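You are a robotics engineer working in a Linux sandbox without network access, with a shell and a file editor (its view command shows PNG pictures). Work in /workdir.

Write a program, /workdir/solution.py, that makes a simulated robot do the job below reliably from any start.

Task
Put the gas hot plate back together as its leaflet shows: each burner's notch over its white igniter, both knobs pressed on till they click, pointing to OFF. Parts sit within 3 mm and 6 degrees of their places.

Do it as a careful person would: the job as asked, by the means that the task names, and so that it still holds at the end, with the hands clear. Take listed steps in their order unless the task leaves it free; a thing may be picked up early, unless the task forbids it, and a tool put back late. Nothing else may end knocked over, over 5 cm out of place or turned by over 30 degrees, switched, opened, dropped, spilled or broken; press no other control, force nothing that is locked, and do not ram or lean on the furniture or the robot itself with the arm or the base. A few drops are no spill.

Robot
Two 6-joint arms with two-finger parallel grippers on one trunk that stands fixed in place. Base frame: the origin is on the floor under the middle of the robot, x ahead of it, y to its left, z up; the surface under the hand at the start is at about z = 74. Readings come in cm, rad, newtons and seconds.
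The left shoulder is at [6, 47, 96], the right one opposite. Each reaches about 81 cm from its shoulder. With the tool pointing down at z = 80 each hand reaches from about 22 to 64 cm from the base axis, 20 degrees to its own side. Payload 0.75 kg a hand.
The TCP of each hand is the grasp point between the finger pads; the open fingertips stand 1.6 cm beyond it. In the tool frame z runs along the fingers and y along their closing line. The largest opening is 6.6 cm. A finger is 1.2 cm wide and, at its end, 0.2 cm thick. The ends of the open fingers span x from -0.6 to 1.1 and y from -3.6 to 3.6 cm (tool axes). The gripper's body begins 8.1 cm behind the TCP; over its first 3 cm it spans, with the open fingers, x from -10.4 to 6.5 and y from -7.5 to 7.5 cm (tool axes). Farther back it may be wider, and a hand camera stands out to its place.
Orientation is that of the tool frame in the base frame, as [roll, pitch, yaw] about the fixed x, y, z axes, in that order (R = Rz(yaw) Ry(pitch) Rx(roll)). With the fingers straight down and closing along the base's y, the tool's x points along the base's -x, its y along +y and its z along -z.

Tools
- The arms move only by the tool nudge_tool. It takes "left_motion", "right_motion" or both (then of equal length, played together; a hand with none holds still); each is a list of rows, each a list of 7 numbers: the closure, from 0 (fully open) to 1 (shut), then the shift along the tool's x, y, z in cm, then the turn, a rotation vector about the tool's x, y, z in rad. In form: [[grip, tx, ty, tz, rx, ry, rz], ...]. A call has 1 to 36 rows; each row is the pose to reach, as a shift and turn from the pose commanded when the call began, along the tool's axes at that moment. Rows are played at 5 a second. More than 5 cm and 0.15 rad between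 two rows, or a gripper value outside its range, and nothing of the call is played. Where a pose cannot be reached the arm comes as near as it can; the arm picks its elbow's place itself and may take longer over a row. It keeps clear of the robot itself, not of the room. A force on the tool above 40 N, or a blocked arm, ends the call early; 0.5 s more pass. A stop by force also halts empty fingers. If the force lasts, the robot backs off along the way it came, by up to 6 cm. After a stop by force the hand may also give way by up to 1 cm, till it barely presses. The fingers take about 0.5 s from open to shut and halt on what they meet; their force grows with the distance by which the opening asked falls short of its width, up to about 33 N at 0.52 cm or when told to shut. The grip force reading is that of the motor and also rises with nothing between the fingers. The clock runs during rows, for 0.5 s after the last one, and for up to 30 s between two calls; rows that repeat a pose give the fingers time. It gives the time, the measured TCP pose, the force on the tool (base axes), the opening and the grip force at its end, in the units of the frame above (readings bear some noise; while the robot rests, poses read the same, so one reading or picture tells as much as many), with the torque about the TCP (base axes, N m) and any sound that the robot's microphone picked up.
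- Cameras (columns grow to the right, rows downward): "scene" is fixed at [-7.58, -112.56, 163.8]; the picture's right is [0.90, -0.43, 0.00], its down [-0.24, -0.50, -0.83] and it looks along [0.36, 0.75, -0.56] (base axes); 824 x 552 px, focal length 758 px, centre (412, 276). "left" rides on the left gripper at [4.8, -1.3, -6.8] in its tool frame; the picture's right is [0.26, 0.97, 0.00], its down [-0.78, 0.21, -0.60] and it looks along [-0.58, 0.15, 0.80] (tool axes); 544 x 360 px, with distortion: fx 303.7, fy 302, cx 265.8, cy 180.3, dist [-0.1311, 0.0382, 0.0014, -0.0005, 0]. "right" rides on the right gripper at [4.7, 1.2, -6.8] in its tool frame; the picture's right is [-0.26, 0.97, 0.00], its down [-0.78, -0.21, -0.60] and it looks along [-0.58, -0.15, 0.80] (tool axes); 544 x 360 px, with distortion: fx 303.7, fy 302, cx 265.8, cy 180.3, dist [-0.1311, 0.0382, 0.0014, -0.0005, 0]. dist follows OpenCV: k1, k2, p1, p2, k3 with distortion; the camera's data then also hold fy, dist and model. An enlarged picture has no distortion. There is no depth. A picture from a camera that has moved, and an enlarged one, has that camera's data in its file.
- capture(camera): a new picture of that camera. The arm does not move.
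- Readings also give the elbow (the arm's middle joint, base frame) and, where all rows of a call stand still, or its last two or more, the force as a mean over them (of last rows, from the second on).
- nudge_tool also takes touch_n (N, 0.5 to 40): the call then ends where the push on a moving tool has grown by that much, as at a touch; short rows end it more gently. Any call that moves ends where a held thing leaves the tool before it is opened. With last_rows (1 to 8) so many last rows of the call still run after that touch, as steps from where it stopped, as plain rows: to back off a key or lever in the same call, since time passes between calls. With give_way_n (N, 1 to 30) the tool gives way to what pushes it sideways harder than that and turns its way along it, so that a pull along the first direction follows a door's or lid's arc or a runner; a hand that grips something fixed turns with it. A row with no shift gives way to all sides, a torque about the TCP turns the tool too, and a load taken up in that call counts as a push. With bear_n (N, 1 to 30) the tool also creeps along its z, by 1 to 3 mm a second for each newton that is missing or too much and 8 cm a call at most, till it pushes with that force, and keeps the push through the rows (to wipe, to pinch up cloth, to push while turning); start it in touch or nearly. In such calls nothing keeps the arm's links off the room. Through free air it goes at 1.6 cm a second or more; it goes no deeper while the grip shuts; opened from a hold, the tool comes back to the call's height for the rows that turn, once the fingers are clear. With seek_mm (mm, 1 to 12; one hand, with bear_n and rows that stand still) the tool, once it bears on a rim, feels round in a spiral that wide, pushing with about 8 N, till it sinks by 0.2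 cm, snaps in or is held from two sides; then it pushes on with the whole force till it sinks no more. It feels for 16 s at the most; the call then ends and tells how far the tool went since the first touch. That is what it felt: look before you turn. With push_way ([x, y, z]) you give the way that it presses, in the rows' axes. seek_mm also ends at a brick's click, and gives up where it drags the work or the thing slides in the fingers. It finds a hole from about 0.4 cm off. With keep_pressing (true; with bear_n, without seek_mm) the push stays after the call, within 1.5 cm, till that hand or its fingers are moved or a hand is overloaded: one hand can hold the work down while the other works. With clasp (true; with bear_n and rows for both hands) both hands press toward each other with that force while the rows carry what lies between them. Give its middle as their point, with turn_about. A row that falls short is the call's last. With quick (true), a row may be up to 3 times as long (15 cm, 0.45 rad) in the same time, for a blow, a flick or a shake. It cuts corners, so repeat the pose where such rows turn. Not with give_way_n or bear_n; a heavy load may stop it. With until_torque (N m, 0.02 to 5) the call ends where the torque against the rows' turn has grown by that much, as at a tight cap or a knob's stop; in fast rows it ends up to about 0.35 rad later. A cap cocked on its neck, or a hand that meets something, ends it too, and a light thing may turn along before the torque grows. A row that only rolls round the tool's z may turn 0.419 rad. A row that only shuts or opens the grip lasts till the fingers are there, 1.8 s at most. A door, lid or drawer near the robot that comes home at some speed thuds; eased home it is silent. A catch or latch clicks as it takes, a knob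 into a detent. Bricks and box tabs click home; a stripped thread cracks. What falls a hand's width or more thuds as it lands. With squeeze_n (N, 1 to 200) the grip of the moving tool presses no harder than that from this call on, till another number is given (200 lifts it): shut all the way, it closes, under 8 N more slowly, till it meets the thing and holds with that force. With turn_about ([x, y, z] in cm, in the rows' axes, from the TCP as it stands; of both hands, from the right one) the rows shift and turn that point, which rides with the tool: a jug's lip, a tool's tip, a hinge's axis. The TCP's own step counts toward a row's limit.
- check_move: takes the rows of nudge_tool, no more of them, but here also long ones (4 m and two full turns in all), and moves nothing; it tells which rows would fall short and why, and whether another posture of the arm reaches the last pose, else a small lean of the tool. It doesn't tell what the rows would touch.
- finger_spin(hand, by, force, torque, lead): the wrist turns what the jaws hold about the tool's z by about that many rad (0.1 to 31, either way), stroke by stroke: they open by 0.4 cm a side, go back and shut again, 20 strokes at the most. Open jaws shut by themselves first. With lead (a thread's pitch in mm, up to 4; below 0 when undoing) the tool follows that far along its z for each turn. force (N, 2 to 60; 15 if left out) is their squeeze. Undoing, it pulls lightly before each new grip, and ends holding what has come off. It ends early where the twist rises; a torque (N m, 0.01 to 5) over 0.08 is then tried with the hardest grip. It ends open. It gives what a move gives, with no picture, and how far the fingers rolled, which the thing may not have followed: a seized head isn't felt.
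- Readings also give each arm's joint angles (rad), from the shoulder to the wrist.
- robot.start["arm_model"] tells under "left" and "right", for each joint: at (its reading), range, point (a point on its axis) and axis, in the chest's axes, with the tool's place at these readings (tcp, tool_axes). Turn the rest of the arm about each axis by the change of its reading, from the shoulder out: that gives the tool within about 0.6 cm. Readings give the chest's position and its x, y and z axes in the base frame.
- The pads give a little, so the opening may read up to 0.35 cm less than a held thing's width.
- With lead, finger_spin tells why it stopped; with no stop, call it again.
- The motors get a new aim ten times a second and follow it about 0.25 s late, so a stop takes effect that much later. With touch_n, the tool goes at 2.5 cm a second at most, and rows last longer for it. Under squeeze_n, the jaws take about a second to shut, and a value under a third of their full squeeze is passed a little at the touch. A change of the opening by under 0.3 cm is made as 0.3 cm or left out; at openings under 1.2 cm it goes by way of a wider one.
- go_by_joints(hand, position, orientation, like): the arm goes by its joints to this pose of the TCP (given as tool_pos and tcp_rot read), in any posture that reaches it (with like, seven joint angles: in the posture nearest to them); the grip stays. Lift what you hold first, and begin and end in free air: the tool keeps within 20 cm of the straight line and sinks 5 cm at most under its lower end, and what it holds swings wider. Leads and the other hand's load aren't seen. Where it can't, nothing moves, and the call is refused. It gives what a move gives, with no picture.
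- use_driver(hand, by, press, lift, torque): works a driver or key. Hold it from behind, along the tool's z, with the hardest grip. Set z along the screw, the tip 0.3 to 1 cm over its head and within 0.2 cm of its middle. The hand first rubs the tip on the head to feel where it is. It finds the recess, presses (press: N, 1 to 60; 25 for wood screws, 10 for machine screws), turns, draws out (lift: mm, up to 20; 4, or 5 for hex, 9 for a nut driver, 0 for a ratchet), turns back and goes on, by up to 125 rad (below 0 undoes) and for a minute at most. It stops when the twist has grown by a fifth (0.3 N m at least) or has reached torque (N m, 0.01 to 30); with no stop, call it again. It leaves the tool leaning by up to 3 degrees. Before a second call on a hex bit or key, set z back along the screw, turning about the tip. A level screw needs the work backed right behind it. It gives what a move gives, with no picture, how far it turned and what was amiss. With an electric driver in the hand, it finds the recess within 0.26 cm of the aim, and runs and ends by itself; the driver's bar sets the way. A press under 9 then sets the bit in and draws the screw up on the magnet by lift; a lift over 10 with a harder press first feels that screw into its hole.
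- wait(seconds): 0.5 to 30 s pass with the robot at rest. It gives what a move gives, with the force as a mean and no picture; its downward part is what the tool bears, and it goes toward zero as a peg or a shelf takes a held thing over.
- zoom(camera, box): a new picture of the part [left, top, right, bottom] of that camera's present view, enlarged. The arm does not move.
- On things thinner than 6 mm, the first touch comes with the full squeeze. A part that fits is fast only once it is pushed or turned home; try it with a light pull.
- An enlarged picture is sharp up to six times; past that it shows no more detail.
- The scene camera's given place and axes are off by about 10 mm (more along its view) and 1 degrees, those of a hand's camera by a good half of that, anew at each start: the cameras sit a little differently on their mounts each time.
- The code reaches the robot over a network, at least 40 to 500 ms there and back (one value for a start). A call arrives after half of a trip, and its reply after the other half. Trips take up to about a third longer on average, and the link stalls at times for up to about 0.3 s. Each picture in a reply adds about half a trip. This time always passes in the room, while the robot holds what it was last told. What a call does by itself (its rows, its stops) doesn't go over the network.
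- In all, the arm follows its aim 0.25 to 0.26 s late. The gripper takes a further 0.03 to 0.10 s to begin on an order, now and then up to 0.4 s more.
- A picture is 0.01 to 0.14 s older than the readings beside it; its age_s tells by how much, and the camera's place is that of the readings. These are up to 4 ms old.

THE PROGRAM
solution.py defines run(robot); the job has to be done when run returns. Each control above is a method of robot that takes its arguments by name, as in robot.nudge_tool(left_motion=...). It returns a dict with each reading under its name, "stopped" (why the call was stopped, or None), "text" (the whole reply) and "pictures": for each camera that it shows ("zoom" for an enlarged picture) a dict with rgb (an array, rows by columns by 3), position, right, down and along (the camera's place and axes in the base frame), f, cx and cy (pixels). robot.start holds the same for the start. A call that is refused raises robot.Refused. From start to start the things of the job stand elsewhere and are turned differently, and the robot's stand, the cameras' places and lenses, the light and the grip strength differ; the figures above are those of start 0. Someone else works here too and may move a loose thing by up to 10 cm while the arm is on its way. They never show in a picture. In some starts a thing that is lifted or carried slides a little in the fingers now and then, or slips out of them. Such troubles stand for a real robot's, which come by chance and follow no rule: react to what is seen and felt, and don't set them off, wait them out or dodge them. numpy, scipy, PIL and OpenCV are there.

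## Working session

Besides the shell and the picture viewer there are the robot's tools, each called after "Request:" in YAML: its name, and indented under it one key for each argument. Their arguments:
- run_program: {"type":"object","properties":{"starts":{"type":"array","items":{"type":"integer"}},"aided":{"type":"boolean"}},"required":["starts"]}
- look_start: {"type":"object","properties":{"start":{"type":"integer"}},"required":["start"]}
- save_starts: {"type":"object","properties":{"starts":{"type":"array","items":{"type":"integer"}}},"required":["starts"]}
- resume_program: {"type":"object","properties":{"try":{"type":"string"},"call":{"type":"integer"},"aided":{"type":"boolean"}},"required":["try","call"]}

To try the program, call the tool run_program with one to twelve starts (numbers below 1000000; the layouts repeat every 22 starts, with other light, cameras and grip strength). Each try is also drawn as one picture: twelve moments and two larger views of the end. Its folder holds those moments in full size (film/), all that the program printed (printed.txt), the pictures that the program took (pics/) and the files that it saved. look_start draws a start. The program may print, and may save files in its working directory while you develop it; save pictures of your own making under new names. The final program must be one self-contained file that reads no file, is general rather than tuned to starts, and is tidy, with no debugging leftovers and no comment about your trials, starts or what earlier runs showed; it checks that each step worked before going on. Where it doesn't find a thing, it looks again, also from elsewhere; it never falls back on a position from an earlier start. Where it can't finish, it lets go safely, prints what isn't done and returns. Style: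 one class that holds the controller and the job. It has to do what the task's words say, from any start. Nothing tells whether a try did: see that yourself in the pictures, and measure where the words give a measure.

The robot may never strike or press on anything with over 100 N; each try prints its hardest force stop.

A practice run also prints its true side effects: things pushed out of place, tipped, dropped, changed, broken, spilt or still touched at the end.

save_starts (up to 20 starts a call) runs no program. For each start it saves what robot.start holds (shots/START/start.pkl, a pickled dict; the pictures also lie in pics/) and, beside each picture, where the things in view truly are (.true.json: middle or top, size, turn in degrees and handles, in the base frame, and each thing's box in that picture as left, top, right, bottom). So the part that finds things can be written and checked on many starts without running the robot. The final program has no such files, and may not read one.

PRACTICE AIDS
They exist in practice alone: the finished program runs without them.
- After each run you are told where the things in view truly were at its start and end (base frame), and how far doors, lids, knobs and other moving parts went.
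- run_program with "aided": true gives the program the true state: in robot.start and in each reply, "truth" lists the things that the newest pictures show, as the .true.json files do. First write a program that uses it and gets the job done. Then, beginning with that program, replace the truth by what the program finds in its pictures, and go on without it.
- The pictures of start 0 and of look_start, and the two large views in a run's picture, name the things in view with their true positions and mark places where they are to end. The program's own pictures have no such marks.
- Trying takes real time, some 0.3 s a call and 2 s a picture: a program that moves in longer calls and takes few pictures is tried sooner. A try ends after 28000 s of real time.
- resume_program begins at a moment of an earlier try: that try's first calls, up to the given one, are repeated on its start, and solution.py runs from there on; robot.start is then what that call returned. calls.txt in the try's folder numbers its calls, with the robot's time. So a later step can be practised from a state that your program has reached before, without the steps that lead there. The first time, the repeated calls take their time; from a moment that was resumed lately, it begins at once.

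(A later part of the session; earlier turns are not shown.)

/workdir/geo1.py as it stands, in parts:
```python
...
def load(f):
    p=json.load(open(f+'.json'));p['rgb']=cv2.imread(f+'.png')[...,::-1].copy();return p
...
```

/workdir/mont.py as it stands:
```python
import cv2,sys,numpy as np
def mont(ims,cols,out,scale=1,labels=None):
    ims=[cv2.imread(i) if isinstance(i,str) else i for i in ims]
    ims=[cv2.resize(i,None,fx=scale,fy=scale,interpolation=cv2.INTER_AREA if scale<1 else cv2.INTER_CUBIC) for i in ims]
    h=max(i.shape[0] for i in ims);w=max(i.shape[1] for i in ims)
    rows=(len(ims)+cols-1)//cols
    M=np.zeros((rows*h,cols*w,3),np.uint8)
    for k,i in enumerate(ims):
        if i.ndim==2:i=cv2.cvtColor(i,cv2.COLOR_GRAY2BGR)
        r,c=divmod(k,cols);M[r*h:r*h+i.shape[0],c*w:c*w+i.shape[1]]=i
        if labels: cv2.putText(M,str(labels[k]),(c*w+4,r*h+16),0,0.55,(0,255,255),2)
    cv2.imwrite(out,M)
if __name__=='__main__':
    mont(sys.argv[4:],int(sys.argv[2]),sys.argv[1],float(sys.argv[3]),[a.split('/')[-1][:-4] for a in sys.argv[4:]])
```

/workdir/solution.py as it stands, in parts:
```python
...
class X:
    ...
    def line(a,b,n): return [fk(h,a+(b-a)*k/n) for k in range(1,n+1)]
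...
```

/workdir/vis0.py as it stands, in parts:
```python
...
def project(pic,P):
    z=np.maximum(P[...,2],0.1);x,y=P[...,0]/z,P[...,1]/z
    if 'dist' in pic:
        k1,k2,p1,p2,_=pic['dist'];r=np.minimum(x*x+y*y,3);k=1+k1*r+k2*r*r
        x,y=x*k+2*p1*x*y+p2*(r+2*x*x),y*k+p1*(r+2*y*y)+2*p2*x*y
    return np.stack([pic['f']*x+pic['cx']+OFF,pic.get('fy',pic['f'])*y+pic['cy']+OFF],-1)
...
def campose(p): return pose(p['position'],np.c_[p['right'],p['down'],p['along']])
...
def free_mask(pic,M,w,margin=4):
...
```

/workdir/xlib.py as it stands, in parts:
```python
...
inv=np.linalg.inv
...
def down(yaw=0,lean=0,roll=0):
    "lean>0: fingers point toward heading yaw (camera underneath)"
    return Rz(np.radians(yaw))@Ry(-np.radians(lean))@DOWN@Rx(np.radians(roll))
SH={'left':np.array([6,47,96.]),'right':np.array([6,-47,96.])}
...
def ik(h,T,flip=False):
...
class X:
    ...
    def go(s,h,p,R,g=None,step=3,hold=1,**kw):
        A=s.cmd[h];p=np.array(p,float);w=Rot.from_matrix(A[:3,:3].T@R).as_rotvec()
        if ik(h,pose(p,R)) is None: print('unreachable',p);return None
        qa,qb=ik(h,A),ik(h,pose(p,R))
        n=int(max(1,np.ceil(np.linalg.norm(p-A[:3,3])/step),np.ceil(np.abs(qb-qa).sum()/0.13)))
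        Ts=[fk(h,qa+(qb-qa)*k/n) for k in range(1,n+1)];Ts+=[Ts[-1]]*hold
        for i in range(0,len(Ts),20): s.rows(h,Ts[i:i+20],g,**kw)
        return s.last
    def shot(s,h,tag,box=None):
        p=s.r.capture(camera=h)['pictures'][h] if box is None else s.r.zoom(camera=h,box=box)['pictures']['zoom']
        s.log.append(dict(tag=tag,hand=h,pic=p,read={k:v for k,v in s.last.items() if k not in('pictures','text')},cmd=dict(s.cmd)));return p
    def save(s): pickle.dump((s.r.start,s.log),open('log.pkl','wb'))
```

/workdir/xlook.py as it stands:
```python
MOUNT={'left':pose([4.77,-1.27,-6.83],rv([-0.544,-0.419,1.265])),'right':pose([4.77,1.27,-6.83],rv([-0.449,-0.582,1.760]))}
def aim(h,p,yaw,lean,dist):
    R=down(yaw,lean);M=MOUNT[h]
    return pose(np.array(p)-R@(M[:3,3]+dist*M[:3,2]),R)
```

```bash
cd /workdir; python - <<'E'
from vis0 import *
st,L=pickle.load(open('runs/009_start0/log.pkl','rb'))
for i in (0,20):
  print(np.round(inv(campose(L[i]['pic']))@campose(L[i+1]['pic']),4),{k:v for k,v in L[i+1]['pic'].items() if k!='rgb'})
print({k:v for k,v in L[0]['pic'].items() if k!='rgb'})
g,Ms=pickle.load(open('v/fing.pkl','rb'));print(g)
G,V=pickle.load(open('v/V3.pkl','rb'));print({k:round(float(v),3) for k,v in G.items()})
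print(st['text'][:1500])
ims=[]
st,L=pickle.load(open('runs/006_start0/log.pkl','rb'))
for l in L:
    if l['tag'][0]=='g' and l['tag']!='gz' and l['hand']=='left':
        w=l['read']['left_grip_width'];m=free_mask(l['pic'],Ms[0],w);im=(255*(l['pic']['rgb'][...,::-1]/255.)**0.6).astype(np.uint8).copy()
        c,_=cv2.findContours((~m).astype(np.uint8),cv2.RETR_LIST,1);cv2.drawContours(im,c,-1,(0,255,0),1);ims.append(im)
from mont import mont
mont(ims[:6],3,'v/b.png',0.8)
E
```

```text
[[ 1.e+00  0.e+00  0.e+00  0.e+00]
 [ 0.e+00  1.e+00  0.e+00  0.e+00]
 [-0.e+00  1.e-04  1.e+00  0.e+00]
 [ 0.e+00  0.e+00  0.e+00  1.e+00]] {'position': array([29.98, 30.5 , 96.43]), 'right': array([ 0.1991,  0.9799, -0.0081]), 'down': array([ 0.7986, -0.1575,  0.581 ]), 'along': array([ 0.5681, -0.1222, -0.8138]), 'f': 421.8, 'cx': 271.3, 'cy': 180.3, 'age_s': 0.051}
[[ 1.e+00 -1.e-04 -0.e+00 -0.e+00]
 [ 0.e+00  1.e+00  0.e+00  0.e+00]
 [ 0.e+00 -0.e+00  1.e+00  0.e+00]
 [ 0.e+00  0.e+00  0.e+00  1.e+00]] {'position': array([23.61, 20.79, 92.64]), 'right': array([0.5755, 0.8178, 0.0013]), 'down': array([ 0.6624, -0.4671,  0.5857]), 'along': array([ 0.4797, -0.3362, -0.8105]), 'f': 886.6, 'cx': 271.3, 'cy': 180.2, 'age_s': 0.05}
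{'position': array([29.98, 30.5 , 96.43]), 'right': array([ 0.1991,  0.9799, -0.0081]), 'down': array([ 0.7985, -0.1575,  0.5811]), 'along': array([ 0.5681, -0.1222, -0.8138]), 'f': 303.7, 'cx': 265.8, 'cy': 180.3, 'fy': 302.0, 'dist': array([-0.1311,  0.0382,  0.0014, -0.0005,  0.    ]), 'model': 'radial', 'age_s': 0.028}
[ 9.12617804e-01 -8.37130620e-02  1.43960751e+00  1.63331653e-01
  1.98321375e-01  4.42120450e-01 -3.52658951e-01 -8.43827240e-03
  9.55522023e-02 -1.41199922e-03]
{'bx': 2.802, 'by': 9.498, 'sp': 6.6, 'sro': 0.789, 'sri': 0.45, 'sh': 0.446, 'br': 2.863, 'bh': 0.589, 'pl': 1.0, 'ps': 0.71, 'ph': 1.553, 'wr': 0.703, 'kx': -8.301, 'kr': 0.26, 'kh': 1.208, 'hx': 10.961, 'hy': 18.97, 'rnd': 0.908, 'lz': 0.02, 'lx': 0.002, 'ly': -0.001, 'grow': 0.019, 'wz': 0.04, 'ix': -2.35, 'ir': 0.2, 'ih': 2.6, 'br2': 2.937, 'bh2': -0.056}
time: 0.0
left_tool_pos: [28.36, 5.98, 104.46]
left_tcp_rot: [3.129, -0.007, 3.14]
left_ft_force: [-0.1, -0.4, -0.6]
left_torque: [-0.01, 0.01, 0.01]
left_grip_width: 6.59
left_grasp_force: 0.1
left_joint angles: [1.072, 0.4, 0.0, 1.066, 0.002, 1.689, 1.068]
left_elbow: [14.19, 31.9, 121.3]
right_tool_pos: [31.65, -15.9, 107.54]
right_tcp_rot: [-3.131, -0.009, 3.142]
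right_ft_force: [-0.2, 0.6, 0.4]
right_torque: [-0.03, 0.0, 0.01]
right_grip_width: 6.59
right_grasp_force: 0.0
right_joint angles: [0.88, 0.162, 0.0, 1.312, 0.0, 1.681, 0.88]
right_elbow: [12.79, -38.7, 124.59]
chest position: [0.0, -0.02, 96.01]
chest axes: [[1.0, 0.0, 0.0], [0.0, 1.0, 0.0], [0.0, 0.0, 1.0]]
```

View /workdir/v/b.png

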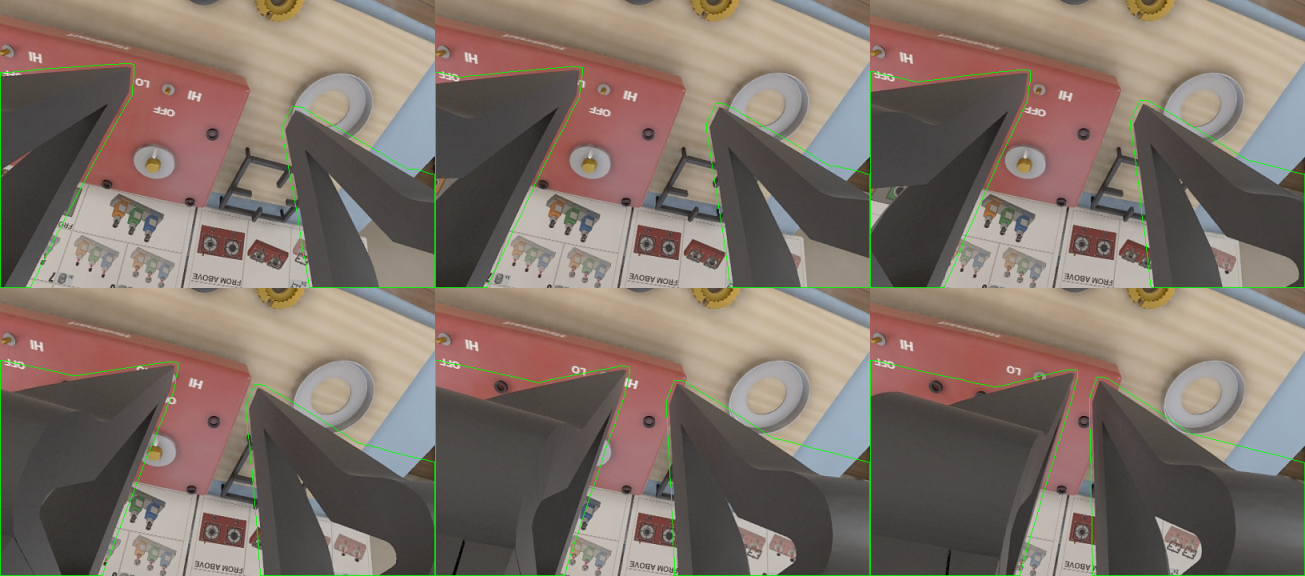

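```bash
cd /workdir; cat > geo8.py <<'E'
from parts import *
from mont import mont
out=pickle.load(open('v/parts.pkl','rb'));ims=[]
def rect(pic,T,c,z,R,n=320):
    g=(np.arange(n)+.5)/n*2*R-R;X,Y=np.meshgrid(g,-g);P=np.stack([X+c[0],Y+c[1],0*X+z],-1)
    uv=project(pic,tf(T,P)).astype(np.float32);im=cv2.remap(pic['rgb'],uv[...,0],uv[...,1],cv2.INTER_CUBIC)[...,::-1].copy()
    im=(255*(im/255.)**.7).astype(np.uint8)
    for k in np.arange(-3,3.1,.5):
        x=int((k+R)/2/R*n);cv2.line(im,(x,n//2-3),(x,n//2+3),(255,0,0));cv2.line(im,(n//2-3,x),(n//2+3,x),(255,0,0))
    return im
for name in('large burner','small burner'):
    G,V=out[name]
    for v in V[3:7:2]: ims.append(rect(v.l['pic'],v.f.T,(0,0),G['h'],3.2))
mont(ims,4,'v/a.png')
E
python geo8.py
cat > e3.py <<'E'
def run(robot):
    x=X(robot)
    for h,s in(('left',1),('right',-1)):
        o='right' if h=='left' else 'left'
        x.go(o,[25,45 if o=='left' else -45,108],down())
        for nm,c in(('boss',[51.8+2.8-1,1.1+s*9.5,82]),('stem',[51.8-8.3,1.1+s*9.5,81.6]),('sock',[51.8-3.8,1.1+s*16.1,81.2])):
            c=np.array(c);az=np.degrees(np.arctan2(c[1]-SH[h][1],c[0]-6))
            for dy,lean in((0,0),(0,22),(50,15),(-50,15),(150,-36),(-150,-36)):
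                T=aim(h,c,az+dy,lean,17)
                if ik(h,T) is None or T[2,3]<85.5: continue
                x.go(h,T[:3,3],T[:3,:3])
                x.shot(h,(nm,s,'f'))
                z=3
                x.shot(h,(nm,s,'z'),[266-272/z,180-180/z,266+272/z,180+180/z])
        x.go(h,x.cmd[h][:3,3]+[-3,0,3],x.cmd[h][:3,:3])
    x.save()
E
cat xlib.py xlook.py e3.py > solution.py
```

```text
(no output)
```

Request:
run_program:
  starts: [5]

```text
start 5: the program ran to its end; ended at 282 s after 150 calls; force stops 0; side effects: none; picture: runs/011_start5/film.png
truly, at the start (base frame, cm): gas hot plate middle [52.6, 1.1, 79.1], turned -89.0 degrees; drip pan middle [32.3, 36.9, 75.9], turned 123.0 degrees; large burner middle [34.5, 18.9, 76.2], turned -14.0 degrees; large burner cap middle [34.2, 10.9, 75.8], turned -89.0 degrees; burner grate middle [55.3, 34.8, 77.3], turned -116.0 degrees; drip pan middle [32.8, -33.9, 75.9], turned -121.0 degrees; small burner middle [31.5, -18.1, 76.2], turned 59.0 degrees; small burner cap middle [31.3, -10.3, 75.8], turned -16.0 degrees; burner grate middle [55.9, -39.2, 76.7], turned 15.0 degrees; burner knob middle [33.2, 3.8, 76.5], turned 7.0 degrees; burner knob middle [34.3, -3.5, 76.5], turned -19.0 degrees; hot plate board middle [46.3, 1.1, 74.6], turned -89.0 degrees
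truly, at the end (base frame, cm): gas hot plate middle [52.6, 1.1, 79.1], turned -89.0 degrees; drip pan middle [32.3, 36.9, 75.9], turned 123.0 degrees; large burner middle [34.5, 18.9, 76.2], turned -14.0 degrees; large burner cap middle [34.2, 10.9, 75.8], turned -89.0 degrees; burner grate middle [46.7, 30.1, 77.3], turned -118.0 degrees; drip pan middle [32.8, -33.9, 75.9], turned -121.0 degrees; small burner middle [31.5, -18.1, 76.2], turned 59.0 degrees; small burner cap middle [31.3, -10.3, 75.8], turned -16.0 degrees; burner grate middle [55.9, -39.2, 76.7], turned 15.0 degrees; burner knob middle [33.2, 3.8, 76.5], turned 7.0 degrees; burner knob middle [34.3, -3.5, 76.5], turned -19.0 degrees; hot plate board middle [46.3, 1.1, 74.6], turned -89.0 degrees; soap dispenser leaflet middle [76.9, -2.0, 87.3], turned -90.0 degrees; tealight warmer leaflet middle [76.9, -44.5, 87.3], turned -90.0 degrees
```

View /workdir/v/a.png

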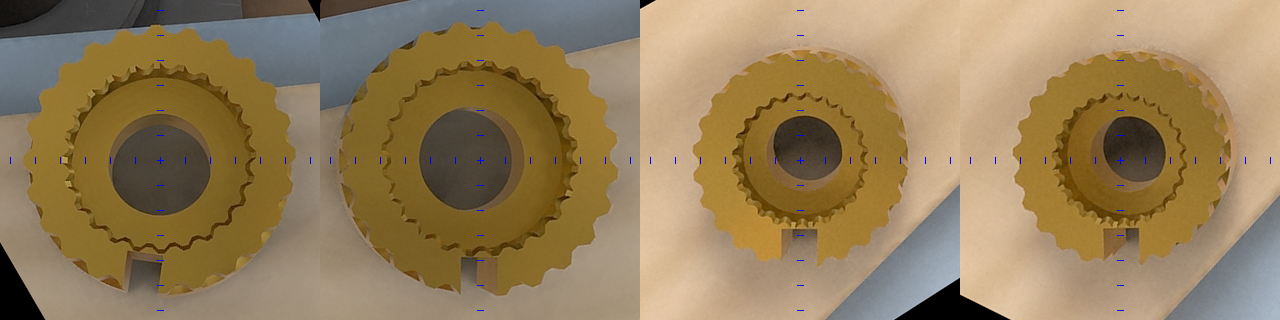

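```bash
cd /workdir; python - <<'E'
import pickle,cv2,numpy as np
from mont import mont
st,L=pickle.load(open('runs/011_start5/log.pkl','rb'))
def im(l): return (255*(l['pic']['rgb'][::-1,::-1,::-1]/255.)**0.7).astype(np.uint8)[40:320,110:430]
ims=[]
for nm,s in(('boss',1),('boss',-1),('stem',1),('sock',1)):
    a=[im(l) for l in L if l['tag']==(nm,s,'z')];print(len(a));ims+=[a[0],a[1],a[2],a[-1]]
mont(ims,4,'v/a.png')
E
```

```text
6
6
6
6
```

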